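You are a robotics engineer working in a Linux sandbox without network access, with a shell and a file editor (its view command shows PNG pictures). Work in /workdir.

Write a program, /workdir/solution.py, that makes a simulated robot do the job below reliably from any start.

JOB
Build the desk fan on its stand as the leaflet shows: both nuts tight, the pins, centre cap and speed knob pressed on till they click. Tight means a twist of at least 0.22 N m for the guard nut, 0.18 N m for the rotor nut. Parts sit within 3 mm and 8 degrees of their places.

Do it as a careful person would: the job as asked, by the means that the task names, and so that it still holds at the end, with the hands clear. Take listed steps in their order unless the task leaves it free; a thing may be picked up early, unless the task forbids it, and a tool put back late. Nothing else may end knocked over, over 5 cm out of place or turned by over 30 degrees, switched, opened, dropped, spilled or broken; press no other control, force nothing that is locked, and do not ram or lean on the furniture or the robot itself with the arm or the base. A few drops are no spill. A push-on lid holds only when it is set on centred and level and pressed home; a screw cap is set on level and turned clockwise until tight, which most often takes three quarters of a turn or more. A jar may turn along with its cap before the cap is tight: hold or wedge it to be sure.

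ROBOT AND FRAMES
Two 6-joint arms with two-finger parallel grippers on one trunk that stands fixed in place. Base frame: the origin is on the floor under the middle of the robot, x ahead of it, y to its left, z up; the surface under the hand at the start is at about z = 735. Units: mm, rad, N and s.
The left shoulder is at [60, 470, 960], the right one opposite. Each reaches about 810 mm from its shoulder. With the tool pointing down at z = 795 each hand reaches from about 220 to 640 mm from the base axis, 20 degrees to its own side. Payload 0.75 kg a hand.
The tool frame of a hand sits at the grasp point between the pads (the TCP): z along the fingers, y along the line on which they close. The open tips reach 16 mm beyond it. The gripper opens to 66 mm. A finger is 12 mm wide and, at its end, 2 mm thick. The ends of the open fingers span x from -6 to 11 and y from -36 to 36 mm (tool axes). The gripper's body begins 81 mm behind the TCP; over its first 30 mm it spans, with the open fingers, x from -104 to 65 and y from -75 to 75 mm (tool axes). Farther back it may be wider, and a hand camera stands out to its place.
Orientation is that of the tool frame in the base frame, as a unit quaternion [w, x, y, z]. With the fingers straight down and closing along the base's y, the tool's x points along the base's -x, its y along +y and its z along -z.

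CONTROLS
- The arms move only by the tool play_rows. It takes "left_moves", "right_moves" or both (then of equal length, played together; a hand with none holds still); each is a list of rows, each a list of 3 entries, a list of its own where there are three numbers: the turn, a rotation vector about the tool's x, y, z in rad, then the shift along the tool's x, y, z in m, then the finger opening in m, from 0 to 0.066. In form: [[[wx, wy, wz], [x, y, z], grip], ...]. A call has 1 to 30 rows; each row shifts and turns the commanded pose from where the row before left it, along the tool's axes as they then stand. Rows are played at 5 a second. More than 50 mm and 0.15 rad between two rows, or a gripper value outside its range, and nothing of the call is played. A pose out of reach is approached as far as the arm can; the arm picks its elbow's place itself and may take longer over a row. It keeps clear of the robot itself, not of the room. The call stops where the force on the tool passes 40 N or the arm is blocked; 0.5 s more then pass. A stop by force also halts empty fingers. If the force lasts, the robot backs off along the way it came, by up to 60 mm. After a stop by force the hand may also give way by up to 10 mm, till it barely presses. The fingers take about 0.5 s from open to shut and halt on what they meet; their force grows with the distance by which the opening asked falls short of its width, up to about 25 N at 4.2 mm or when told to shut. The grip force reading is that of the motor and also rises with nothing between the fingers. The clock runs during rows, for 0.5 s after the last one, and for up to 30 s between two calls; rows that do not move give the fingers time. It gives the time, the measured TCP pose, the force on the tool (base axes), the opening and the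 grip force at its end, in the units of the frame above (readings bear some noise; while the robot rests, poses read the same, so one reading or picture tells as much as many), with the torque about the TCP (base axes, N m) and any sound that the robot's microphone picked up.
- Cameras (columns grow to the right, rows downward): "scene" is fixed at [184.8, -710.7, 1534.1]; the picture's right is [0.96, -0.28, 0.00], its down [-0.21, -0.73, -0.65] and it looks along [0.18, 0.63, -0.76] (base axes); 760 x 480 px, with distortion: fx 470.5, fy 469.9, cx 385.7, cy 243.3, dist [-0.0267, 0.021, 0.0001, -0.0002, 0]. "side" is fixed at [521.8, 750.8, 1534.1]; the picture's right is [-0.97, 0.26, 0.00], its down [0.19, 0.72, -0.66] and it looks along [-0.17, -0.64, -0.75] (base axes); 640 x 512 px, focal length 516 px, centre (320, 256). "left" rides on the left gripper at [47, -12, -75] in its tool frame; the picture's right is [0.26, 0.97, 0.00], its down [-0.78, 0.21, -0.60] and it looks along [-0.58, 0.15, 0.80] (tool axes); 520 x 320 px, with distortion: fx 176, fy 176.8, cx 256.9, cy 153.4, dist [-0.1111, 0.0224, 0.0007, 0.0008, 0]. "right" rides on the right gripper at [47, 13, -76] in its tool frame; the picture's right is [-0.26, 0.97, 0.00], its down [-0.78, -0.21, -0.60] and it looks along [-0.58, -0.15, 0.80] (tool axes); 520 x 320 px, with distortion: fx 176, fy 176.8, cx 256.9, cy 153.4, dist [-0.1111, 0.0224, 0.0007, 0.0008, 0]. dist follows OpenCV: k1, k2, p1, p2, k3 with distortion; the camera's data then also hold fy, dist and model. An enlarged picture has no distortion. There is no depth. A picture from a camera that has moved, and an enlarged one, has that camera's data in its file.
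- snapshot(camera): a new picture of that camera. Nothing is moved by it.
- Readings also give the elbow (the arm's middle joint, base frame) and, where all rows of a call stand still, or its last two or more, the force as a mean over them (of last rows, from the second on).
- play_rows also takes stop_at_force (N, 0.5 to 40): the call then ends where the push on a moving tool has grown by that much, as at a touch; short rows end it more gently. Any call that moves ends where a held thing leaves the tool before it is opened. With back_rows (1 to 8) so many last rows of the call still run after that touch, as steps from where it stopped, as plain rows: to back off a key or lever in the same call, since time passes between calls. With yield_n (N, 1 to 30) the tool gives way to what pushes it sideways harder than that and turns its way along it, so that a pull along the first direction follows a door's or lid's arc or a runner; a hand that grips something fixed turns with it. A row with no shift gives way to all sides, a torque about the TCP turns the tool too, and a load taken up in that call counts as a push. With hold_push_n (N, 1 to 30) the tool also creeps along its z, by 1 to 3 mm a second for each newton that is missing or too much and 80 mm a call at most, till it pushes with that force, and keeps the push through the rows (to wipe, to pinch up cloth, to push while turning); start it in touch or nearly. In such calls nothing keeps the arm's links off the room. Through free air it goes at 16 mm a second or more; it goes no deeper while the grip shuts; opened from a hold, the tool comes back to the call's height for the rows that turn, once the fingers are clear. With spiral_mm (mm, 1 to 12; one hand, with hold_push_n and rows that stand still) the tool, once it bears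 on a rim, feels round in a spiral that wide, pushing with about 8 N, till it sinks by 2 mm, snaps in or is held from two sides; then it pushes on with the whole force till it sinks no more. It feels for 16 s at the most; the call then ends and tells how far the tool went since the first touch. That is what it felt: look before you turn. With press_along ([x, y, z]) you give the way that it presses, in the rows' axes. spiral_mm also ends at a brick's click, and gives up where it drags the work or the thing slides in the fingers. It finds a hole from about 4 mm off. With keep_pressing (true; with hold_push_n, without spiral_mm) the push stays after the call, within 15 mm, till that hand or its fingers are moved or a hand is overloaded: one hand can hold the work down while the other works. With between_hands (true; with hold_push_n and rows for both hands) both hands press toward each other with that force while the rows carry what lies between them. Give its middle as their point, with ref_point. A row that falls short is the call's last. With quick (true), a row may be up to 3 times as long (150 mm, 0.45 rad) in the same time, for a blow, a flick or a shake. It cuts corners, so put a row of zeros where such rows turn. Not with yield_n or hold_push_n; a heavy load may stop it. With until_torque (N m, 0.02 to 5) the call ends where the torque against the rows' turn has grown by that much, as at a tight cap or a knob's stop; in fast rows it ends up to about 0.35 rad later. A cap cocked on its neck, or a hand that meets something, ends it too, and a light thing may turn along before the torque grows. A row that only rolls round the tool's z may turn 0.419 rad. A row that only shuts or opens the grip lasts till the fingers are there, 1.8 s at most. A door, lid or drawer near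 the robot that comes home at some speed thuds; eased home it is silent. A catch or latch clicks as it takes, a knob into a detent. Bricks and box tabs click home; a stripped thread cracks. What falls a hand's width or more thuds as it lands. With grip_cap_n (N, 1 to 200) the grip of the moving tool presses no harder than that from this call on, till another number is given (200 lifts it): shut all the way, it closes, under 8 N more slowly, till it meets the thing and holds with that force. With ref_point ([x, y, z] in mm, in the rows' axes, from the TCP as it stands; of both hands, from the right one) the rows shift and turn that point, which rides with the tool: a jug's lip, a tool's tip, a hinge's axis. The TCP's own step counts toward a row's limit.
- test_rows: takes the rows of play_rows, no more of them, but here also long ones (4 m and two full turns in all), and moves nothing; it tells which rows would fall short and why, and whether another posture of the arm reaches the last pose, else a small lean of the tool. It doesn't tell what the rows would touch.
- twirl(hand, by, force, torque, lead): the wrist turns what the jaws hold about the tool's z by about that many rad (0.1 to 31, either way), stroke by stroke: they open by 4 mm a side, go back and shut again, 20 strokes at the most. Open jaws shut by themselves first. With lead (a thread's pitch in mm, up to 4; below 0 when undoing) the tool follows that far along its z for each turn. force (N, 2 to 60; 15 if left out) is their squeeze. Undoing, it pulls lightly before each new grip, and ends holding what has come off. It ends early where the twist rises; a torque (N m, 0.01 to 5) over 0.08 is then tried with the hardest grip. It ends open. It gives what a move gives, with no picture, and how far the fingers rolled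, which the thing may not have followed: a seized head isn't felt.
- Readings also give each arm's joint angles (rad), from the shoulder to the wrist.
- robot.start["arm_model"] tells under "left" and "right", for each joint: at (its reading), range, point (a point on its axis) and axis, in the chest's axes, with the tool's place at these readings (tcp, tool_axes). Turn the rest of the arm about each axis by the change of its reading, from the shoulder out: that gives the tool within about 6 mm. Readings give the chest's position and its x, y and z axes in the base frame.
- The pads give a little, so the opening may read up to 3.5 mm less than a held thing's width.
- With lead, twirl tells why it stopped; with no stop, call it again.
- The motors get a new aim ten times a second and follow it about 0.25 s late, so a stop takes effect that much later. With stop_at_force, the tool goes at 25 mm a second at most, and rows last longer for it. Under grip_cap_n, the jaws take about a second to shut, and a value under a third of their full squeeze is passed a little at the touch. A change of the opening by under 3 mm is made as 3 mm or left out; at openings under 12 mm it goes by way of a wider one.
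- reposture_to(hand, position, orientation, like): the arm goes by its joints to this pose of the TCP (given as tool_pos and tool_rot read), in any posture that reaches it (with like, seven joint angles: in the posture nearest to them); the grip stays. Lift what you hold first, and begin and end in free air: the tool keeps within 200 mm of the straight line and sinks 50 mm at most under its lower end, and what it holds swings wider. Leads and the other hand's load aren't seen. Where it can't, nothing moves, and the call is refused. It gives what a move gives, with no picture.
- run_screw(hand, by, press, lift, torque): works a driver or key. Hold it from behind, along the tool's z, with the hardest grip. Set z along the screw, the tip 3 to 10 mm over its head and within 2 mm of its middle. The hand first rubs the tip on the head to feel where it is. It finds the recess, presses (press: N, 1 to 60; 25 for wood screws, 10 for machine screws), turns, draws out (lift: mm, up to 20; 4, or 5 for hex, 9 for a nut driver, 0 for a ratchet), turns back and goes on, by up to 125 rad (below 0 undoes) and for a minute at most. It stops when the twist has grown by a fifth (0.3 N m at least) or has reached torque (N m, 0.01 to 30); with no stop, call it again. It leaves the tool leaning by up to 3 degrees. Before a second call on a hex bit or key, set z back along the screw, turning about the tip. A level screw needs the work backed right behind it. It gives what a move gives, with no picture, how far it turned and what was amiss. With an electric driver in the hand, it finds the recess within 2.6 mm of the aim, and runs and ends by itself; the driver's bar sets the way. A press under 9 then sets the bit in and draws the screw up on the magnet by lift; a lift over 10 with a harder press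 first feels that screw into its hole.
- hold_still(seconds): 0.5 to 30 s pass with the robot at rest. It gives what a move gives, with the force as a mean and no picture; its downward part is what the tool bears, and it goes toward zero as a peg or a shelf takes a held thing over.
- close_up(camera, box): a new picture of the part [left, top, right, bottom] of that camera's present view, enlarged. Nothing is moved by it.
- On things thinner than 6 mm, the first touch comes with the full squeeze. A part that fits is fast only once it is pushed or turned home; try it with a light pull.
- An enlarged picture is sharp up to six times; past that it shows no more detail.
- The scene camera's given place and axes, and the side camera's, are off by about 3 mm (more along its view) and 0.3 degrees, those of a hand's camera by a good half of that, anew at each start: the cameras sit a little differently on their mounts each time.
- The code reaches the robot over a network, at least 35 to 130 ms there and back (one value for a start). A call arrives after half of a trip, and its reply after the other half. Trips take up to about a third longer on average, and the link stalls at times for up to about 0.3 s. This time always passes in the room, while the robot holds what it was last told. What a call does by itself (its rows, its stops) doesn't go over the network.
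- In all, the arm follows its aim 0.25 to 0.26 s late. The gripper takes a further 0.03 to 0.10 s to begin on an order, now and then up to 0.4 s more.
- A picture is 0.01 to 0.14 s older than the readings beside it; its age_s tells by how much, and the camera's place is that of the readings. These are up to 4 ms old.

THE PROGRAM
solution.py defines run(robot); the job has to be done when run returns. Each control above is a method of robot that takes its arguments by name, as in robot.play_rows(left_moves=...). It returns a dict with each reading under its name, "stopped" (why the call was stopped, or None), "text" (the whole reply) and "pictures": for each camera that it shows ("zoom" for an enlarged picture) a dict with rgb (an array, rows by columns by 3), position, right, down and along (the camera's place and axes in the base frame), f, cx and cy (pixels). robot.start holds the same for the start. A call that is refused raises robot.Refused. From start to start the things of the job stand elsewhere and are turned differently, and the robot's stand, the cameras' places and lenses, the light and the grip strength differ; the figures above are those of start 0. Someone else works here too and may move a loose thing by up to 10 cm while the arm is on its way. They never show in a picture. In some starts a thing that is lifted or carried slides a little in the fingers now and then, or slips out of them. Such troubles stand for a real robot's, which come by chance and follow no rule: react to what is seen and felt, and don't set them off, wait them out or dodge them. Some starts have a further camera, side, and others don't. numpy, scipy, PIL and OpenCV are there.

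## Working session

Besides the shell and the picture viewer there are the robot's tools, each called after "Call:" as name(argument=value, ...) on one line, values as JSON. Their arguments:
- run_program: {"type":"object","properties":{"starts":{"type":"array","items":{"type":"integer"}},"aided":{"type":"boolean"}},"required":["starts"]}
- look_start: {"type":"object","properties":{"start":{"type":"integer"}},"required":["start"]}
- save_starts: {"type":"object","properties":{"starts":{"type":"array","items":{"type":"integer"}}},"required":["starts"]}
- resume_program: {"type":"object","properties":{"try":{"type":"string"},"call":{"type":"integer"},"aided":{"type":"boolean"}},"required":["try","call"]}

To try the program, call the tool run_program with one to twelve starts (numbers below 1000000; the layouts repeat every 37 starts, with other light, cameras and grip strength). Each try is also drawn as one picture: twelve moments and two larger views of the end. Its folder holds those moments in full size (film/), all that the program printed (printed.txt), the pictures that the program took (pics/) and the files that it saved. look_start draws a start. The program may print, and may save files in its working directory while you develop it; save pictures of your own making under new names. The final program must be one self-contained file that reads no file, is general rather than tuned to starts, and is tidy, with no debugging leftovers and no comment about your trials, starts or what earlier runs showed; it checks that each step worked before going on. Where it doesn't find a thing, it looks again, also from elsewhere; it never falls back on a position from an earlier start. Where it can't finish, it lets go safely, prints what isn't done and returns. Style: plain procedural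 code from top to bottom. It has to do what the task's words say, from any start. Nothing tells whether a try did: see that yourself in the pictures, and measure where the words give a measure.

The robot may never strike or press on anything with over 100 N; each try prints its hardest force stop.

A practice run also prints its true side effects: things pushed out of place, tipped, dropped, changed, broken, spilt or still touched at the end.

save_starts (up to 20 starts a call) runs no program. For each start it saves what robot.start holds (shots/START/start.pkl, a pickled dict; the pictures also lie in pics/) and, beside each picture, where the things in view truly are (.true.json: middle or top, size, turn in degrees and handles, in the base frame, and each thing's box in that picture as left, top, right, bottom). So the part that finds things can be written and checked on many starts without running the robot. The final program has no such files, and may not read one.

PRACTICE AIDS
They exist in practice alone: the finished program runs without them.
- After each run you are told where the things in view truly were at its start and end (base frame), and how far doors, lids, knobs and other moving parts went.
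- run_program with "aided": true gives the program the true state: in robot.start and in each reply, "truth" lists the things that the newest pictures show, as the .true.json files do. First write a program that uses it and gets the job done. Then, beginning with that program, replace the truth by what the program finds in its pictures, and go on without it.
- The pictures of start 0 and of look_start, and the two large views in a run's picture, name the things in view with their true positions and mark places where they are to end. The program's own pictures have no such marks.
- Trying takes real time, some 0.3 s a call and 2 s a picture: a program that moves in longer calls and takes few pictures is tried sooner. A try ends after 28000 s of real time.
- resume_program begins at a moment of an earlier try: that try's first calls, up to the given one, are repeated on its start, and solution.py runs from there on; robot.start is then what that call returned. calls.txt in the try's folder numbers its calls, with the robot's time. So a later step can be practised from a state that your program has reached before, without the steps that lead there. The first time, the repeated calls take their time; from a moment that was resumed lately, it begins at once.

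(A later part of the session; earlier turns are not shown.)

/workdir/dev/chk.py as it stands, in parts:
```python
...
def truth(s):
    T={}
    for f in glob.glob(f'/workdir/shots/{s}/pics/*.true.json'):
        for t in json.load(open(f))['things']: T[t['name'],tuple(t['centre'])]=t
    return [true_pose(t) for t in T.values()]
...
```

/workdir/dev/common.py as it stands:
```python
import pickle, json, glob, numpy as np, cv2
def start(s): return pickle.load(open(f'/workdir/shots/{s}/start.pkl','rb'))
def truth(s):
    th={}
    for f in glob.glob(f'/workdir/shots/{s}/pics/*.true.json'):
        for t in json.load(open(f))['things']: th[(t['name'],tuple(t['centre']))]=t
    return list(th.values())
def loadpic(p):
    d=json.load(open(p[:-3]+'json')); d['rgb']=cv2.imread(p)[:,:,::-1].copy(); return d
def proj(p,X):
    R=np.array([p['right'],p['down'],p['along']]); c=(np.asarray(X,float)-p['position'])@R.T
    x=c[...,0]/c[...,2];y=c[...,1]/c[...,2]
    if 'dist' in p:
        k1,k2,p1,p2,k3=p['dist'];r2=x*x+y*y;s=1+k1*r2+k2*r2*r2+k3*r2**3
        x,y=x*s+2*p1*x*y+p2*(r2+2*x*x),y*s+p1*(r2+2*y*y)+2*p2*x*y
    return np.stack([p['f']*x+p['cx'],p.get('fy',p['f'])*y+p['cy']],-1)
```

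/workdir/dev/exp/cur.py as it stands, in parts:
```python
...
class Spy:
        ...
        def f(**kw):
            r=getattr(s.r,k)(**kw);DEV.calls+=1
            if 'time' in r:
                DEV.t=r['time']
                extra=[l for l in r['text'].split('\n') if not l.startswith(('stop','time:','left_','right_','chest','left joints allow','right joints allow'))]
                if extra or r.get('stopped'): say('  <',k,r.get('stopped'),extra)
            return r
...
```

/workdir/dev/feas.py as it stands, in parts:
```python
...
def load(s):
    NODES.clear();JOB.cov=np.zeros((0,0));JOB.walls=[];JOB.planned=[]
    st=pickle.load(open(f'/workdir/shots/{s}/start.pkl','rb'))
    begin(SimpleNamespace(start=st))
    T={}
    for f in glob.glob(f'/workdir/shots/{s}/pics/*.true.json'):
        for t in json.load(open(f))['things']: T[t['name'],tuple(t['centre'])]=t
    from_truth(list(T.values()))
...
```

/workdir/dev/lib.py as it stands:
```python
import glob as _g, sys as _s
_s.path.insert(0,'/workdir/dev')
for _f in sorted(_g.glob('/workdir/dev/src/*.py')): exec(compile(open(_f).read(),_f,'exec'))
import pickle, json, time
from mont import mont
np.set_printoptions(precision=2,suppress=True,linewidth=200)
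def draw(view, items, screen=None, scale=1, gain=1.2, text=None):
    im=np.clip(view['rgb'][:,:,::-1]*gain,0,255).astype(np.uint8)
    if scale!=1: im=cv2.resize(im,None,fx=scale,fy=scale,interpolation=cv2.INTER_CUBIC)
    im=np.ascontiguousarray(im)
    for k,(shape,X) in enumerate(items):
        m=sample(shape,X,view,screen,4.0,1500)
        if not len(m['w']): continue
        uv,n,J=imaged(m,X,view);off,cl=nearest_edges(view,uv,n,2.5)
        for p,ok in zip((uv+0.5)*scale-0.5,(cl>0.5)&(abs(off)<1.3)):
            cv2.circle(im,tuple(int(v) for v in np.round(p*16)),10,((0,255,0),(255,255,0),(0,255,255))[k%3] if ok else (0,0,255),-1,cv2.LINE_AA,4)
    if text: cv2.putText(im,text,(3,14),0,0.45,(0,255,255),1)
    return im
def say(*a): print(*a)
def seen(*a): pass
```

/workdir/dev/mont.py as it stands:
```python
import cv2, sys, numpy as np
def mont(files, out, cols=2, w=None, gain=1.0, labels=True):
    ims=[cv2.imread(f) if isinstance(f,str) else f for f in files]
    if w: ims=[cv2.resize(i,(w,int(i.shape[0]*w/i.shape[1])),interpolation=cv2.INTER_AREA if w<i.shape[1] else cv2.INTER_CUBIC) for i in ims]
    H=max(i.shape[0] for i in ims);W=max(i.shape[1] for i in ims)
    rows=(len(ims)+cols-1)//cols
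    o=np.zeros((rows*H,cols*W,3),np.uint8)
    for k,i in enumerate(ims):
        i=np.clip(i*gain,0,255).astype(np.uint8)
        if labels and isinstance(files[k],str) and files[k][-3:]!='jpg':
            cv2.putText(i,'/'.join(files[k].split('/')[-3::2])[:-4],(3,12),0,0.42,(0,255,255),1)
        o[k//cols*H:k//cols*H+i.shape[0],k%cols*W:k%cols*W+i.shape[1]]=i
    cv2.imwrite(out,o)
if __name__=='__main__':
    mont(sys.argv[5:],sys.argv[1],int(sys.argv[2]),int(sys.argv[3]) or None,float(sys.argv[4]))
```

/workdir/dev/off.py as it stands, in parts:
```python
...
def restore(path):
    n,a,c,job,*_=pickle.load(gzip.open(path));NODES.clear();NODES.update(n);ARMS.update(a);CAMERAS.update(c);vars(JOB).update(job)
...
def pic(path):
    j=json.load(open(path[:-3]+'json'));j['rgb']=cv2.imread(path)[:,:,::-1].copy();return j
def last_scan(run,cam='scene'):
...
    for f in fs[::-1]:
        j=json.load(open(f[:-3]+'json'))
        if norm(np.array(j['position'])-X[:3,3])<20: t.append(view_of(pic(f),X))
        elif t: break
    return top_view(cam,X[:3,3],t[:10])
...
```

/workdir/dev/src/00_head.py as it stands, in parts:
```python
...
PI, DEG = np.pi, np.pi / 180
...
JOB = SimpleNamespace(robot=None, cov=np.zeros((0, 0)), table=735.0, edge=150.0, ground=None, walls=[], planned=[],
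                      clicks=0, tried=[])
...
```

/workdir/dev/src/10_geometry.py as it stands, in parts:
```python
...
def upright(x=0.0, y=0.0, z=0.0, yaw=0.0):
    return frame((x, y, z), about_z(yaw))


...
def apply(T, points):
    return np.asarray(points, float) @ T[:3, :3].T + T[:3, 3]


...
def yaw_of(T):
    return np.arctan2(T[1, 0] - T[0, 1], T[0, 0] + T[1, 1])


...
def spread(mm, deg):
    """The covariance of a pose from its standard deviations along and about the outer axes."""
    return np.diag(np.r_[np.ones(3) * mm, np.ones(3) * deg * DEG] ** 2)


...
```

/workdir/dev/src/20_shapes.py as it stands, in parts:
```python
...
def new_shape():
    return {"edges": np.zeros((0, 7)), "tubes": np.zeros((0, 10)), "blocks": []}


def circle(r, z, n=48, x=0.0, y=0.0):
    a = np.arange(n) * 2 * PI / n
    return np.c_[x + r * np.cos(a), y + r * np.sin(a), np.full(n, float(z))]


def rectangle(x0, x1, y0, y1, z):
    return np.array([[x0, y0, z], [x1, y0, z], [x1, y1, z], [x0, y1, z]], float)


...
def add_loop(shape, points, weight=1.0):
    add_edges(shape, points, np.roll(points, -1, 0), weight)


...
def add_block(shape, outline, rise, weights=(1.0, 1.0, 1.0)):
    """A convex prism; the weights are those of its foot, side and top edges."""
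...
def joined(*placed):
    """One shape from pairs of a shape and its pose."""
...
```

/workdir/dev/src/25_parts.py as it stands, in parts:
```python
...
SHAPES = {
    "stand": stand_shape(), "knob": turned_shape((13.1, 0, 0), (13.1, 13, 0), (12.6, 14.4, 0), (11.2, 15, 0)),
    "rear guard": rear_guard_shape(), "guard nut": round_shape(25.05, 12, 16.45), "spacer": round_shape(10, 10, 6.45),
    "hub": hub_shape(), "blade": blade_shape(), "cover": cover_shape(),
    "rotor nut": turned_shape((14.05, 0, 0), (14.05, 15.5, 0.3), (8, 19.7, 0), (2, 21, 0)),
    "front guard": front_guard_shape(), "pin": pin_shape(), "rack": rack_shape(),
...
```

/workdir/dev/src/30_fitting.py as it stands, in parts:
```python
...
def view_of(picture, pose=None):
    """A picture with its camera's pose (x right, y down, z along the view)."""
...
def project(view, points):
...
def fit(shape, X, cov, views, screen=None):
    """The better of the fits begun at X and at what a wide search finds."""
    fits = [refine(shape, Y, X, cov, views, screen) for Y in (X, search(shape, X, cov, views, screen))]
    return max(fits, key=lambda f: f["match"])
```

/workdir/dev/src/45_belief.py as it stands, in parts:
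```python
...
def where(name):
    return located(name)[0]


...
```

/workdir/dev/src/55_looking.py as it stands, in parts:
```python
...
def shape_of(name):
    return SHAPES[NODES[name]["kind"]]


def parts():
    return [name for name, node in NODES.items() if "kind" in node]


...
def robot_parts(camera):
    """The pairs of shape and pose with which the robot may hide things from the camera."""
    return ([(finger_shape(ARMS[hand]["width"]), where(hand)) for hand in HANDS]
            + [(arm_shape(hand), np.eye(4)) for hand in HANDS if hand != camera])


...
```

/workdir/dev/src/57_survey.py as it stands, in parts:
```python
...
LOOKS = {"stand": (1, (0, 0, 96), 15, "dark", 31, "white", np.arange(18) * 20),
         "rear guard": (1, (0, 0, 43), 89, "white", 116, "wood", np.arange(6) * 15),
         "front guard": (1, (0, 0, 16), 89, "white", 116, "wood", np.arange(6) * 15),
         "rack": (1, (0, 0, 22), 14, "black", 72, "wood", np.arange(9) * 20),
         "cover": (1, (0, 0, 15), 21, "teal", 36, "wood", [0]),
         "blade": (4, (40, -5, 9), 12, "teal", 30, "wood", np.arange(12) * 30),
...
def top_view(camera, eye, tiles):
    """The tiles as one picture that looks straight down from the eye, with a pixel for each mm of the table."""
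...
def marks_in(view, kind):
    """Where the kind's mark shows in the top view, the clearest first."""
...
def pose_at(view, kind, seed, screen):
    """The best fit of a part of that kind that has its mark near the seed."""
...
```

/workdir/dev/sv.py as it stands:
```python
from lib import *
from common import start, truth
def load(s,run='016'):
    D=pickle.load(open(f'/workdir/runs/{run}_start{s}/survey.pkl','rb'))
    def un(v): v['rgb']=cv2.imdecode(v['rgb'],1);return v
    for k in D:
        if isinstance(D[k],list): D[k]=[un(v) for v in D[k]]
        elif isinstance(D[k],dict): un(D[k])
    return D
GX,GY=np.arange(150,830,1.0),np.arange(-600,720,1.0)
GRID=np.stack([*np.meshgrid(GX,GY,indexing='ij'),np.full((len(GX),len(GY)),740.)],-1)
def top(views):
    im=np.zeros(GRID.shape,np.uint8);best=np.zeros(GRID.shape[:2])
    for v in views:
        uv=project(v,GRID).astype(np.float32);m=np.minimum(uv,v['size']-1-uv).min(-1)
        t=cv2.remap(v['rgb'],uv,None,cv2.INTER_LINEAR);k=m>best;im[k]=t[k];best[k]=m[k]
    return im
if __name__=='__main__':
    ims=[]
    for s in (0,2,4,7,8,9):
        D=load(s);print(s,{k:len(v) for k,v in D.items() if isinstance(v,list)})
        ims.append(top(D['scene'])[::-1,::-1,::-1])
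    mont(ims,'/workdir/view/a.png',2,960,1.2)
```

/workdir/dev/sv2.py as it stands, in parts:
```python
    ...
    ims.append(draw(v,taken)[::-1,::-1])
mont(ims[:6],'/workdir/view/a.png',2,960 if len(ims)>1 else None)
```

```bash
cd /workdir && cat dev/dry.py dev/D dev/x.sh dev/off.py dev/chk.py; cat dev/build.py; ls dev exp runs | head -120
```

```text
# kinematic dry run from the survey checkpoints: python dry.py starts [jitter seed]
import sys,glob as _g;sys.path.insert(0,'/workdir/dev')
exec(open('/workdir/dev/lib.py').read());exec(open('/workdir/dev/off.py').read().replace('from lib import *',''));exec(open('/workdir/dev/chk.py').read().replace('from off import *','').split("if __name__")[0])
import warnings;warnings.simplefilter('ignore')
LOG=[];W={}
def say(*a): LOG.append(' '.join(str(x) for x in a))
def checkpoint(*a): pass
def state(*a): pass
def rel(*a): return ''
def lead(hand,path,opening=None,rest=0):
    a=ARMS[hand];a['q']=path[-1];a['aim']=path[-1];a['opening']=a['opening'] if opening is None else opening
    return {'stopped':None,'text':''}
follow=lead
def bear(*a,**k): pass
def set_fingers(hand,opening,wait=2,**o): ARMS[hand]['opening']=opening;ARMS[hand]['width']=opening or W['w']-1
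_grasp=grasp
def grasp(name,way): W['w']=way['width'];W['n']+=1;_grasp(name,way)
def look(*a,**k): return {'match':1}
def look_at_fan(*a,**k): pass
def take_stock(): pass
def loosen(*a): pass
def enter(hand,name,seat,gate): line_up(hand,name,seat,gate);push_to(hand,tool_for(name,seat,max(gate-5.5,seat[2,3]-2)),2)
def press(hand,name,*a,**k): JOB.clicks+=1
def screw_on(name):
    hand,seat=bring(name);enter(hand,name,seat,FITS[name][1]);push_to(hand,tool_for(name,seat,seat[2,3]));release(hand,name,seat)
def prepare(s,jit=0):
    restore(ck(s));JOB.robot=SimpleNamespace(Refused=ZeroDivisionError);JOB.tried=[];JOB.cov*=1e-6
    T=truth(s);pins=[X for k,X in T if k=='pin']
    if s in(10,12,13):
        for k,X in enumerate(pins): NODES['pin %d'%(k+1)].update(pose=X,rest=X)
    if 'spacer' not in NODES:
        X=[X for k,X in T if k=='spacer'][0];add_node('spacer',None,X,spread(0.01,0.01),kind='spacer',rest=X)
    if s==11: JOB.edge=195;JOB.ground[:45]=0
def jitter(rng,n=3):
    for name in rng.permutation([p for p in loose_parts() if 'guard'!=p[-5:]])[:n]:
        spots,_=free_spots(name);d=norm((spots-where(name))[:,:2,3],axis=1);k=np.flatnonzero((d<100)&(d>50))
        if len(k): NODES[name]['pose']=NODES[name]['rest']=spots[rng.choice(k)]
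def dry(s,jit=0):
    prepare(s);LOG.clear();W['n']=0;t=time.process_time();res='ok';rng=np.random.default_rng(jit*100+s)
    if jit: jitter(rng,8)
    for name in STEPS:
        say('=====',name)
        try: carry_out(name)
        except Trouble as e: res='FAIL %s: %s'%(name,e);break
    site=[l for l in LOG if l.startswith('SITE')][0]
    hard=[' '.join(l.split()[1:3])[:8].replace(' l','').replace(' r','')+'='+l.split('cost ')[1].split()[0][:3] for l in LOG if l.startswith('PLAN') and 'True' in l and float(l.split('cost ')[1].split()[0])>3.5]
    print(s,'e%d'%JOB.edge,site.split('->')[1].split('cost')[0],'aside',sum(l.startswith('ASIDE') for l in LOG),'grips',W['n'],'%.0fs'%(time.process_time()-t),res,hard,flush=True)
    open(f'/tmp/dry{s}.txt','w').write('\n'.join(LOG))
    cv2.imwrite(f'/tmp/dry{s}.png',plot(JOB.planned)[:,100:1250])
if __name__=='__main__':
    for s in eval(sys.argv[1]): dry(s,int(sys.argv[2]) if len(sys.argv)>2 else 0)
#!/bin/bash
export OMP_NUM_THREADS=1; cd /workdir/dev
python dry.py "range(0,18,2)" $1 > /tmp/d0.txt 2>&1 & python dry.py "range(1,18,2)" $1 > /tmp/d1.txt 2>&1; wait; sort -n /tmp/d0.txt /tmp/d1.txt | cut -c1-220
cd /workdir/dev; cat exp/base.py "$@" > exp/cur.py; python build.py exp/cur.py
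# offline: restore a checkpoint and stub the robot
from lib import *
import gzip
def restore(path):
    n,a,c,job,*_=pickle.load(gzip.open(path));NODES.clear();NODES.update(n);ARMS.update(a);CAMERAS.update(c);vars(JOB).update(job)
def plot(items=(),name='a'):
    im=np.dstack([JOB.ground*90+40]*3).astype(np.uint8)
    for n in parts():
        cv2.polylines(im,[footprint(shape_of(n),where(n))],True,(0,255,255),1);cv2.putText(im,n,tuple(footprint(shape_of(n),where(n))[0,0]),0,0.4,(255,255,255),1)
    for s,X in list(JOB.walls)+list(items): cv2.polylines(im,[footprint(s,X)],True,(0,0,255),1)
    return im
def pic(path):
    j=json.load(open(path[:-3]+'json'));j['rgb']=cv2.imread(path)[:,:,::-1].copy();return j
def last_scan(run,cam='scene'):
    fs=sorted(glob.glob(run+'/pics/*_zoom.png'));X=where(cam+' camera');t=[]
    for f in fs[::-1]:
        j=json.load(open(f[:-3]+'json'))
        if norm(np.array(j['position'])-X[:3,3])<20: t.append(view_of(pic(f),X))
        elif t: break
    return top_view(cam,X[:3,3],t[:10])
import glob
from off import *
exec("KIND="+open('/workdir/dev/exp/base.py').read().split("KIND=")[1].split("def from_truth")[0])
def truth(s):
    T={}
    for f in glob.glob(f'/workdir/shots/{s}/pics/*.true.json'):
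        for t in json.load(open(f))['things']: T[t['name'],tuple(t['centre'])]=t
    return [true_pose(t) for t in T.values()]
def ck(s): return sorted(glob.glob(f'/workdir/runs/*_start{s}/ck_survey.pkl.gz'))[-1]
if __name__=='__main__':
  for s in range(18):
    restore(ck(s));T=truth(s);out=[]
    for n in parts():
        k=NODES[n]['kind'];d=[norm(gap(where(n),X)[:2]) for kk,X in T if kk==k]
        if d and min(d)>8: out.append((n,where(n)[:2,3].round(),round(min(d))))
    print(s,len(parts()),len(T),JOB.edge,out)
import sys,glob
parts=sorted(glob.glob('/workdir/dev/src/*.py'))
upto=sys.argv[2] if len(sys.argv)>2 else '99'
txt=''.join(open(f).read() for f in parts if f.split('/')[-1][:2]<=upto)
if len(sys.argv)>1 and sys.argv[1]!='-': txt+='\n'+open(sys.argv[1]).read()
open('/workdir/solution.py','w').write(txt.rstrip()+'\n')
compile(txt,'s','exec');print(len(txt.splitlines()),'lines')
dev:
D
G
L
S
T
V
a1.py
a2.py
b2.py
b3.py
b3.txt
b4.py
body.py
build.py
bundle.py
chk.py
common.py
dry.py
err.py
exp
feas.py
finger.py
kin0.py
leaflet.py
lib.py
mont.py
off.py
ov.py
params.json
params0.json
plot.py
pmodels.py
slips.py
src
st.sh
stat.py
sv.py
sv2.py
tab.py
top.py
v.py
x.sh

runs:
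002_start0
003_start0
004_start0
005_start0
006_start0
007_start13
007_start4
007_start5
008_start0
008_start13
008_start14
008_start17
009_start13
009_start14
010_start14
011_start14
011_start17
012_start17
013_start13
014_start13
014_start17
015_start13
016_start0
016_start1
016_start2
016_start3
016_start4
016_start5
016_start6
016_start7
016_start8
016_start9
017_start0
017_start2
017_start7
017_start9
018_start0
019_start0
019_start7
019_start9
020_start0
020_start7
020_start9
021_start0
022_start7
023_start9
024_start0
025_start9
026_start1
026_start2
026_start3
026_start4
026_start5
026_start6
027_start0
027_start10
027_start11
027_start12
027_start13
027_start14
027_start15
027_start16
027_start17
027_start7
027_start8
027_start9
```

View /workdir/start0/pics/000_scene.png

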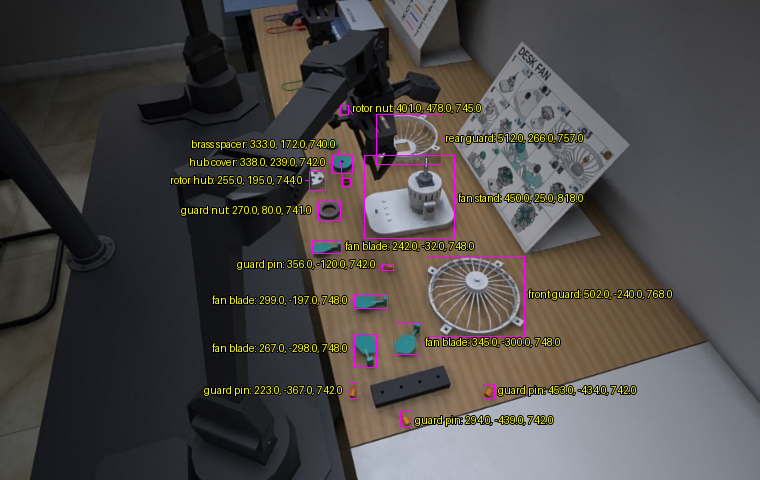

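```bash
cd /workdir/dev && cat lib.py exp/base.py exp/sv.py; ls ../runs/027_start12 ../runs/026_start2 | head -60; ls ../runs/027_start12/pics | wc -l
```

```text
import glob as _g, sys as _s
_s.path.insert(0,'/workdir/dev')
for _f in sorted(_g.glob('/workdir/dev/src/*.py')): exec(compile(open(_f).read(),_f,'exec'))
import pickle, json, time
from mont import mont
np.set_printoptions(precision=2,suppress=True,linewidth=200)
def draw(view, items, screen=None, scale=1, gain=1.2, text=None):
    im=np.clip(view['rgb'][:,:,::-1]*gain,0,255).astype(np.uint8)
    if scale!=1: im=cv2.resize(im,None,fx=scale,fy=scale,interpolation=cv2.INTER_CUBIC)
    im=np.ascontiguousarray(im)
    for k,(shape,X) in enumerate(items):
        m=sample(shape,X,view,screen,4.0,1500)
        if not len(m['w']): continue
        uv,n,J=imaged(m,X,view);off,cl=nearest_edges(view,uv,n,2.5)
        for p,ok in zip((uv+0.5)*scale-0.5,(cl>0.5)&(abs(off)<1.3)):
            cv2.circle(im,tuple(int(v) for v in np.round(p*16)),10,((0,255,0),(255,255,0),(0,255,255))[k%3] if ok else (0,0,255),-1,cv2.LINE_AA,4)
    if text: cv2.putText(im,text,(3,14),0,0.45,(0,255,255),1)
    return im
def say(*a): print(*a)
def seen(*a): pass
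import gzip, pickle, traceback, os, time
np.set_printoptions(precision=2,suppress=True,linewidth=200)
DEV=SimpleNamespace(n=0,log=open('log.txt','w'),data=[],t=0.0,calls=0,hand=None,real=time.time())
def say(*a):
    print('%6.1f c%d'%(DEV.t,DEV.calls),*a,file=DEV.log,flush=True)
def drawn(view, items, screen=None, text=None):
    im=view['rgb'][:,:,::-1].astype(np.float32);im=np.ascontiguousarray(np.clip(im*np.clip(110/im.mean(),1,2.5),0,255).astype(np.uint8))
    for k,(shape,X) in enumerate(items):
        m=sample(shape,X,view,screen,5.0,900)
        if not len(m['w']): continue
        uv,n,J=imaged(m,X,view);off,cl=nearest_edges(view,uv,n,2.5)
        for p,ok in zip(uv,(cl>0.5)&(abs(off)<1.3)):
            cv2.circle(im,tuple(int(v) for v in np.round(p*16)),12,(0,255,0) if ok else (0,0,255),-1,cv2.LINE_AA,4)
    if text: cv2.putText(im,text,(3,14),0,0.5,(0,255,255),1)
    return im
def seen(name,view,shape,found,screen,good,X):
    DEV.n+=1;g=gap(X,found['pose'])
    txt='%03d %s %s m%.2f n%d s%.0f %s'%(DEV.n,view['camera'],name,found['match'],found['count'],found['surprise'],'' if good else 'BAD')
    say('  see',txt,g[:3].round(1),(g[3:]/DEG).round(1))
    cv2.imwrite('v%03d.jpg'%DEV.n,drawn(view,[(shape,found['pose'])],screen,txt),[1,85])
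    if view['camera'] in HANDS: DEV.data.append(dict(n=DEV.n,name=name,cam=view['camera'],q=ARMS[view['camera']]['q'].copy(),rel=inv(view['pose'])@found['pose'],R=view['pose'][:3,:3],info=found['info'],good=good,parent=NODES[name]['parent'],match=found['match']))
def photo(camera,p,size=30,text=''):
    v=zoom(camera,np.array([p],float),size)
    if v is not None:
        DEV.n+=1;cv2.imwrite('v%03d.jpg'%DEV.n,drawn(v,[],None,'%03d %s'%(DEV.n,text)),[1,85]);say('  photo',DEV.n,camera,text)
class Spy:
    def __init__(s,r): s.r=r;s.start=r.start;s.Refused=r.Refused
    def __getattr__(s,k):
        def f(**kw):
            r=getattr(s.r,k)(**kw);DEV.calls+=1
            if 'time' in r:
                DEV.t=r['time']
                extra=[l for l in r['text'].split('\n') if not l.startswith(('stop','time:','left_','right_','chest','left joints allow','right joints allow'))]
                if extra or r.get('stopped'): say('  <',k,r.get('stopped'),extra)
            return r
        return f
KIND={'fan stand':'stand','brass spacer':'spacer','rotor hub':'hub','fan blade':'blade','hub cover':'cover','guard pin':'pin'}
def true_pose(t):
    k=KIND.get(t['name'],t['name']);X=upright(*t['centre'][:2],735,t['yaw']*DEG)
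    if k=='stand': X=X@upright(0,35)
    if k=='blade': X=X@upright(-29,0)
    if k=='pin': X=X@frame((0,0,6.45),rot((0,PI/2,0)))
    return k,X
def from_truth(truth):
    n={}
    for t in truth:
        k,X=true_pose(t);n[k]=n.get(k,0)+1
        add_node(k+(' %d'%n[k] if k in('blade','pin') else ''),None,X,spread((2,2,0.1),(0.05,0.05,0.01 if k in ROUND and k!='pin' else 3)),kind=k)
job_run=run
def main(robot): job_run(robot)
def run(robot):
    try: main(Spy(robot))
    except Exception: print(traceback.format_exc().strip().split("\n")[-1][:150]);say(traceback.format_exc())
    say('end; real',round(time.time()-DEV.real))
    pickle.dump((DEV.data,NODES,JOB.cov,ARMS,CAMERAS and {k:{a:b for a,b in v.items() if a in('pose','f','dist','centre','size')} for k,v in CAMERAS.items()}),open('state.pkl','wb'))
def checkpoint(tag):
    cams={k:{a:b for a,b in v.items() if a in('pose','f','dist','centre','size')} for k,v in CAMERAS.items()}
    job={k:v for k,v in vars(JOB).items() if k!='robot'}
    with gzip.open('ck_%s.pkl.gz'%tag.replace(' ','_'),'wb') as f: pickle.dump((NODES,ARMS,cams,job,DEV.calls,DEV.t),f)
    say('CHECKPOINT',tag,'real',round(time.time()-DEV.real))
def restore(robot,path):
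    n,a,c,job,DEV.calls,DEV.t=pickle.load(gzip.open(path));NODES.update(n);ARMS.update(a);CAMERAS.update(c);vars(JOB).update(job);JOB.robot=robot
def azimuth(hand,p): return np.arctan2(*(np.array(p)-SHOULDER[hand])[1::-1])
def state(h,tag=''):
    a=ARMS[h];say(tag,'tip',apply(where(h),TIP).round(1),'w',a['width'],'F',a['force'],'pre',gap(tool_at(h,a['q']),tool_at(h,a['aim']-SAG))[:3].round(1))
def rel(name,other='stand'):
    g=inv(where(other))@where(name);return '%s rel %s %s'%(name,g[:3,3],(rotvec(g)/DEG).round(1))
def main(robot):
    begin(robot)
    m=survey()
    checkpoint('survey')
    print(m)
../runs/026_start2:
calls.txt
ck_blade_1.pkl.gz
ck_blade_2.pkl.gz
ck_blade_3.pkl.gz
ck_blade_4.pkl.gz
ck_cap.pkl.gz
ck_cover.pkl.gz
ck_front_guard.pkl.gz
ck_guard_nut.pkl.gz
ck_hub.pkl.gz
ck_knob.pkl.gz
ck_pin_1.pkl.gz
ck_pin_2.pkl.gz
ck_pin_3.pkl.gz
ck_pin_4.pkl.gz
ck_rear_guard.pkl.gz
ck_rotor_nut.pkl.gz
ck_spacer.pkl.gz
ck_stand.pkl.gz
ck_survey.pkl.gz
film
film.png
log.txt
pics
printed.txt
solution.py
state.pkl
v001.jpg
v002.jpg
v003.jpg
v004.jpg
v005.jpg
v006.jpg
v007.jpg
v008.jpg
v009.jpg
v010.jpg
v011.jpg
v012.jpg
v013.jpg
v014.jpg
v015.jpg
v016.jpg
v017.jpg
v018.jpg
v019.jpg
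v020.jpg
v021.jpg
v022.jpg
v023.jpg
v024.jpg
v025.jpg
v026.jpg
v027.jpg
v028.jpg
v029.jpg
v030.jpg
v031.jpg
v032.jpg
280
```

```bash
cd /workdir/dev && export OMP_NUM_THREADS=1 && cat > rk.py <<'E'
from chk import *
ims=[]
for s in range(18):
    restore(ck(s));run=ck(s).rsplit('/',1)[0]
    if '026' in run:
        # tiles of the last scan of the survey
        n=pickle.load(gzip.open(ck(s)))[4];print(s,n,end=' ')
        fs=sorted(glob.glob(run+'/pics/*_zoom.png'));X=where('scene camera')
        t=[f for f in fs if int(f.split('/')[-1].split('_')[0])<=n+1 and norm(np.array(json.load(open(f[:-3]+'json'))['position'])-X[:3,3])<20][-10:]
        print([f.split('/')[-1][:4] for f in t])
        v=top_view('scene',X[:3,3],[view_of(pic(f),X) for f in t])
    else: v=last_scan(run)
    pickle.dump({k:v[k] for k in v},open(f'/tmp/top{s}.pkl','wb'))
    ims.append(np.clip(v['rgb'][:560,:420,::-1]*1.5,0,255).astype(np.uint8));cv2.putText(ims[-1],str(s),(5,25),0,0.9,(0,255,255),2)
im=np.vstack([np.hstack(ims[k:k+6]) for k in (0,6,12)]);cv2.imwrite('/workdir/view/a.png',cv2.resize(im,None,fx=0.7,fy=0.7,interpolation=cv2.INTER_AREA))
E
python rk.py
```

```text
1 66 ['057_', '058_', '059_', '060_', '061_', '062_', '063_', '065_', '066_', '067_']
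2 66 ['056_', '057_', '058_', '059_', '060_', '062_', '063_', '064_', '066_', '067_']
3 66 ['057_', '058_', '059_', '060_', '061_', '062_', '063_', '065_', '066_', '067_']
4 65 ['056_', '057_', '058_', '059_', '060_', '061_', '062_', '063_', '065_', '066_']
5 66 ['057_', '058_', '059_', '060_', '061_', '062_', '063_', '065_', '066_', '067_']
6 64 ['055_', '056_', '057_', '058_', '059_', '060_', '061_', '063_', '064_', '065_']
```

View /workdir/view/a.png

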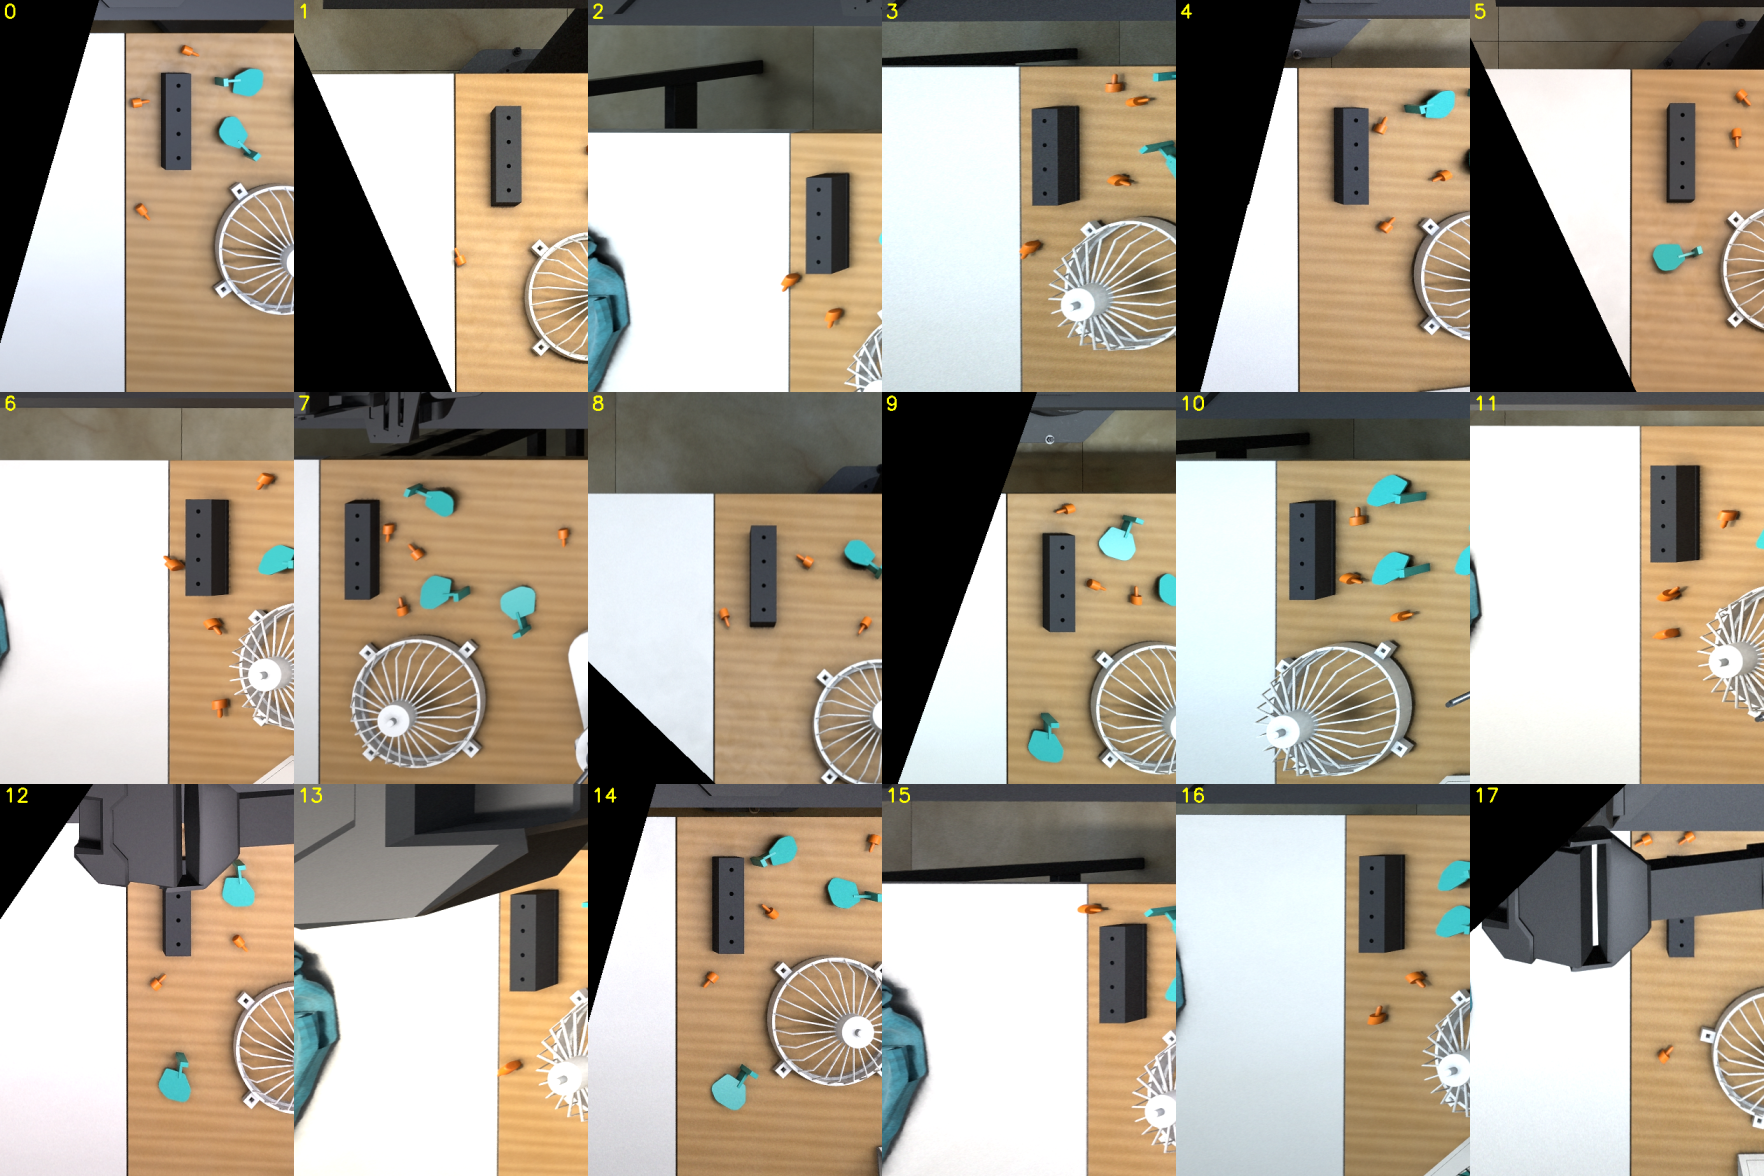

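```bash
cd /workdir/dev && export OMP_NUM_THREADS=1 && cat > rk2.py <<'E'
from chk import *
ims=[]
for s in range(18):
    restore(ck(s));v=pickle.load(open(f'/tmp/top{s}.pkl','rb'))
    taken=[(shape_of(n),where(n)) for n in parts() if n in('stand','rear guard','front guard')]
    screen=joined(*taken,*robot_parts('scene'));seeds=marks_in(v,'rack');seeds=seeds[(seeds[:,0]>JOB.edge+30)&(seeds[:,1]<-250)][:2]
    out=[]
    for sd in seeds:
        f=pose_at(v,'rack',sd,screen);out.append(f)
    print(s,[(sd[:2].round(),round(f['match'],2),f['pose'][:3,3].round(),round(yaw_of(f['pose'])/DEG)) for sd,f in zip(seeds,out)])
    if out:
        f=max(out,key=lambda f:f['match']);im=draw(v,[(SHAPES['rack'],f['pose'])],screen,2,2.0);u,w=(project(v,f['pose'][:3,3])*2).astype(int)
        im=cv2.getRectSubPix(im,(220,360),(float(u),float(w)));cv2.putText(im,str(s),(5,25),0,0.9,(0,255,255),2);ims.append(im)
ims+=[ims[0]*0]*(18-len(ims))
cv2.imwrite('/workdir/view/a.png',np.vstack([np.hstack(ims[k:k+9]) for k in (0,9)]))
E
python rk2.py
```

```text
0 [(array([ 321., -392.]), np.float64(0.97), array([ 321., -390.,  733.]), 0), (array([ 275., -392.]), np.float64(0.97), array([ 321., -390.,  733.]), 0)]
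1 [(array([ 379., -341.]), np.float64(0.89), array([ 375., -339.,  734.]), -180), (array([ 423., -340.]), np.float64(0.88), array([ 375., -339.,  734.]), -180)]
2 [(array([ 421., -267.]), np.float64(0.5), array([ 466., -292.,  734.]), 0), (array([ 462., -277.]), np.float64(0.51), array([ 467., -292.,  734.]), 180)]
3 [(array([ 370., -378.]), np.float64(0.48), array([ 370., -386.,  733.]), 0), (array([ 334., -377.]), np.float64(0.53), array([ 368., -393.,  737.]), 0)]
4 [(array([ 370., -397.]), np.float64(0.74), array([ 371., -393.,  734.]), -180), (array([ 342., -396.]), np.float64(0.75), array([ 371., -393.,  734.]), 0)]
5 [(array([ 373., -341.]), np.float64(0.99), array([ 370., -340.,  733.]), 180), (array([ 417., -341.]), np.float64(0.98), array([ 370., -340.,  733.]), 0)]
6 [(array([ 371., -335.]), np.float64(0.51), array([ 371., -339.,  734.]), 180), (array([ 393., -333.]), np.float64(0.51), array([ 371., -339.,  734.]), 180)]
7 [(array([ 370., -537.]), np.float64(0.63), array([ 372., -539.,  735.]), 180), (array([ 334., -536.]), np.float64(0.63), array([ 372., -539.,  735.]), 0)]
8 [(array([ 460., -390.]), np.float64(0.92), array([ 417., -391.,  735.]), 180), (array([ 403., -390.]), np.float64(0.92), array([ 416., -391.,  735.]), 180)]
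9 [(array([ 418., -395.]), np.float64(0.75), array([ 420., -390.,  733.]), 0), (array([ 375., -393.]), np.float64(0.75), array([ 420., -390.,  733.]), 0)]
10 [(array([ 396., -411.]), np.float64(0.52), array([ 373., -440.,  733.]), 0), (array([ 373., -433.]), np.float64(0.52), array([ 373., -440.,  733.]), 0)]
11 [(array([ 323., -336.]), np.float64(0.77), array([ 322., -348.,  736.]), 0), (array([ 281., -335.]), np.float64(0.78), array([ 323., -348.,  737.]), 0)]
12 [(array([ 370., -390.]), np.float64(0.3), array([ 366., -389.,  735.]), 0)]
13 [(array([ 362., -259.]), np.float64(0.53), array([ 371., -294.,  732.]), 0)]
14 [(array([ 321., -445.]), np.float64(0.75), array([ 321., -442.,  734.]), 0), (array([ 341., -444.]), np.float64(0.75), array([ 321., -442.,  734.]), 0)]
15 [(array([ 414., -259.]), np.float64(0.57), array([ 419., -298.,  737.]), -179), (array([ 441., -258.]), np.float64(0.5), array([ 418., -290.,  733.]), 0)]
16 [(array([ 315., -318.]), np.float64(0.5), array([ 319., -340.,  733.]), 0), (array([ 269., -317.]), np.float64(0.5), array([ 319., -340.,  734.]), 0)]
17 [(array([ 370., -341.]), np.float64(1.0), array([ 321., -341.,  735.]), 0), (array([ 287., -262.]), np.float64(0.07), array([ 258., -254.,  735.]), -1)]
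```

View /workdir/view/a.png

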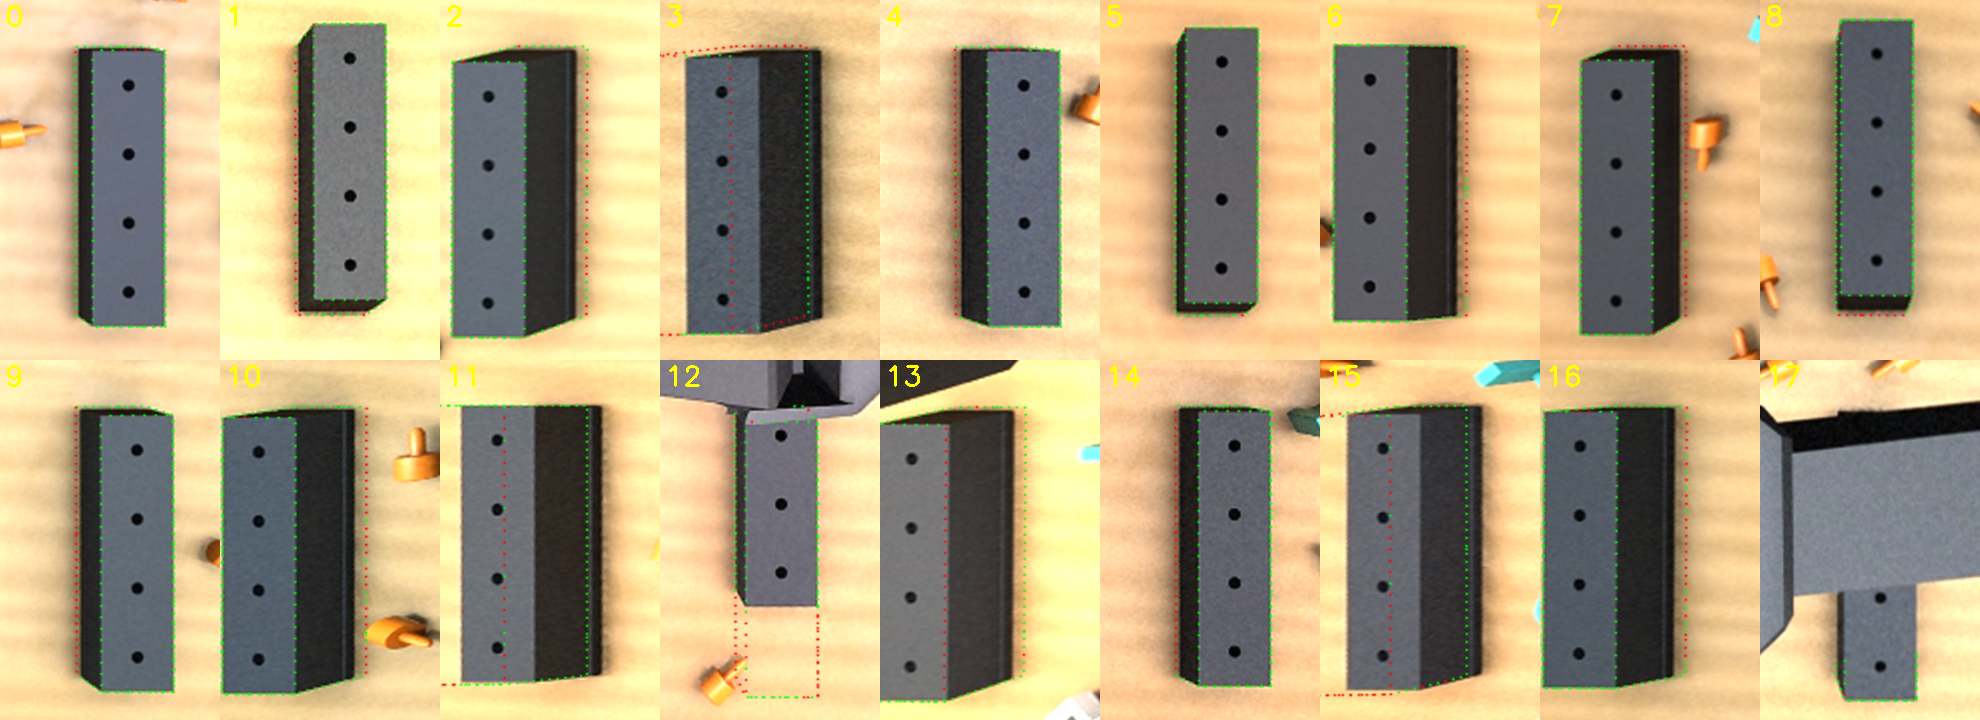

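```bash
cd /workdir/dev && export OMP_NUM_THREADS=1 && cat > rk3.py <<'E'
from chk import *
def mk(h,w=17.5):
    shape = new_shape()
    add_block(shape, rectangle(-68, 68, -w, w, 0), (0, 0, h), (1e-3, 0, 0.5))
    shape["body"] = shape["edges"][:, :3]
    for x in (-51,-17,17,51): add_loop(shape,circle(2.8,h,16,x),2)
    return shape
P={2:(466,-292),3:(370,-390),6:(371,-339),7:(372,-539),10:(373,-440),11:(322,-340),15:(419,-290),16:(319,-340),4:(371,-393),5:(370,-340),9:(420,-390)}
for h in (16,17,18,19,20):
  for w in (17,17.5,18):
    ms=[]
    for s,p in P.items():
        v=pickle.load(open(f'/tmp/top{s}.pkl','rb'))
        f=fit(mk(h,w),upright(*p,735),spread((6,8,0.5),(0.2,0.2,1)),[v]);ms.append(f['match'])
    print(h,w,np.array(ms),round(np.mean(ms),2))
E
python rk3.py
```

```text
16 17 [0.85 0.85 0.9  0.7  0.87 0.86 0.84 0.86 0.7  0.68 0.73] 0.8
16 17.5 [0.97 0.99 1.   0.8  1.   1.   0.99 0.99 0.79 0.99 0.9 ] 0.95
16 18 [0.97 0.99 1.   0.8  0.99 1.   0.99 0.99 0.8  0.99 1.  ] 0.96
17 17 [0.9  0.89 0.89 0.7  0.89 0.91 0.89 0.89 0.7  0.68 0.7 ] 0.82
17 17.5 [0.99 0.91 0.9  0.88 0.91 0.91 0.91 0.91 0.99 0.99 1.  ] 0.94
17 18 [0.8  0.81 0.99 1.   0.82 0.81 0.81 0.8  0.99 0.99 1.  ] 0.89
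18 17 [0.9  0.73 0.89 0.7  0.89 0.72 0.72 0.89 0.72 0.75 0.7 ] 0.78
18 17.5 [0.99 0.84 0.79 0.99 0.88 0.82 0.82 0.85 0.99 0.99 1.  ] 0.91
18 18 [0.99 1.   1.   1.   1.   1.   1.   0.99 0.99 0.99 1.  ] 1.0
19 17 [0.98 0.91 0.9  0.99 0.99 0.91 0.92 1.   0.99 0.99 0.99] 0.96
19 17.5 [0.99 0.99 1.   0.99 1.   1.   0.99 1.   0.99 0.99 1.  ] 1.0
19 18 [1.   1.   1.   1.   1.   1.   1.   1.   0.99 0.99 1.  ] 1.0
20 17 [0.91 0.9  0.91 0.9  0.9  0.91 0.9  0.9  0.89 0.98 0.93] 0.91
20 17.5 [0.81 0.81 0.91 0.99 0.81 0.82 0.82 0.81 0.99 0.99 1.  ] 0.89
20 18 [0.81 0.82 0.81 0.81 0.81 0.82 0.82 0.81 0.85 0.99 1.  ] 0.85
```

```bash
cd /workdir/dev && export OMP_NUM_THREADS=1 && python - <<'E'
from chk import *
import re,collections
tr=collections.defaultdict(list);fa=collections.defaultdict(list)
for s in range(18):
    T=truth(s);log=open(ck(s).rsplit('/',1)[0]+'/log.txt').read().split('CHECKPOINT survey')[0]
    for k,p,m,n in re.findall(r'seed ([a-z ]+) \[(.*?)\] ([\d.]+) (\d+)',log):
        if k=='rack': continue
        p=np.array(p.split(),float);d=min([norm(apply(X,LOOKS[k][1])[:2]-p[:2]) for kk,X in T if kk==k] or [999])
        (tr if d<20 else fa)[k].append((float(m),s))
for k in tr: print(k,'TRUE',sorted(tr[k])[:6],'FALSE',sorted(fa[k])[-4:])
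E
```

```text
stand TRUE [(0.81, 7), (0.84, 8), (0.84, 12), (0.86, 6), (0.86, 14), (0.87, 0)] FALSE []
rear guard TRUE [(0.85, 8), (0.86, 4), (0.88, 5), (0.9, 1), (0.9, 9), (0.91, 6)] FALSE []
front guard TRUE [(0.83, 17), (0.85, 11), (0.86, 16), (0.87, 3), (0.88, 0), (0.88, 4)] FALSE [(0.13, 7)]
cover TRUE [(0.93, 2), (0.94, 3), (0.94, 13), (0.94, 16), (0.94, 17), (0.95, 6)] FALSE [(0.1, 5), (0.11, 9), (0.24, 5)]
blade TRUE [(0.0, 17), (0.8, 11), (0.82, 4), (0.83, 3), (0.84, 15), (0.85, 11)] FALSE [(0.32, 13), (0.39, 13), (0.88, 11), (0.89, 13)]
hub TRUE [(0.8, 9), (0.83, 12), (0.83, 14), (0.84, 4), (0.84, 5), (0.85, 1)] FALSE []
guard nut TRUE [(0.96, 7), (0.97, 12), (0.97, 15), (0.97, 16), (0.99, 0), (0.99, 1)] FALSE []
rotor nut TRUE [(0.89, 1), (0.9, 0), (0.92, 9), (0.94, 4), (0.98, 8), (0.98, 11)] FALSE []
pin TRUE [(0.0, 17), (0.02, 17), (0.65, 15), (0.66, 4), (0.68, 0), (0.71, 7)] FALSE [(0.59, 10), (0.63, 5), (0.64, 8), (0.71, 2)]
spacer TRUE [(0.79, 17), (0.82, 3), (0.82, 15), (0.85, 8), (0.91, 0), (0.94, 11)] FALSE [(0.34, 12), (0.36, 12), (0.4, 17), (0.41, 12)]
```

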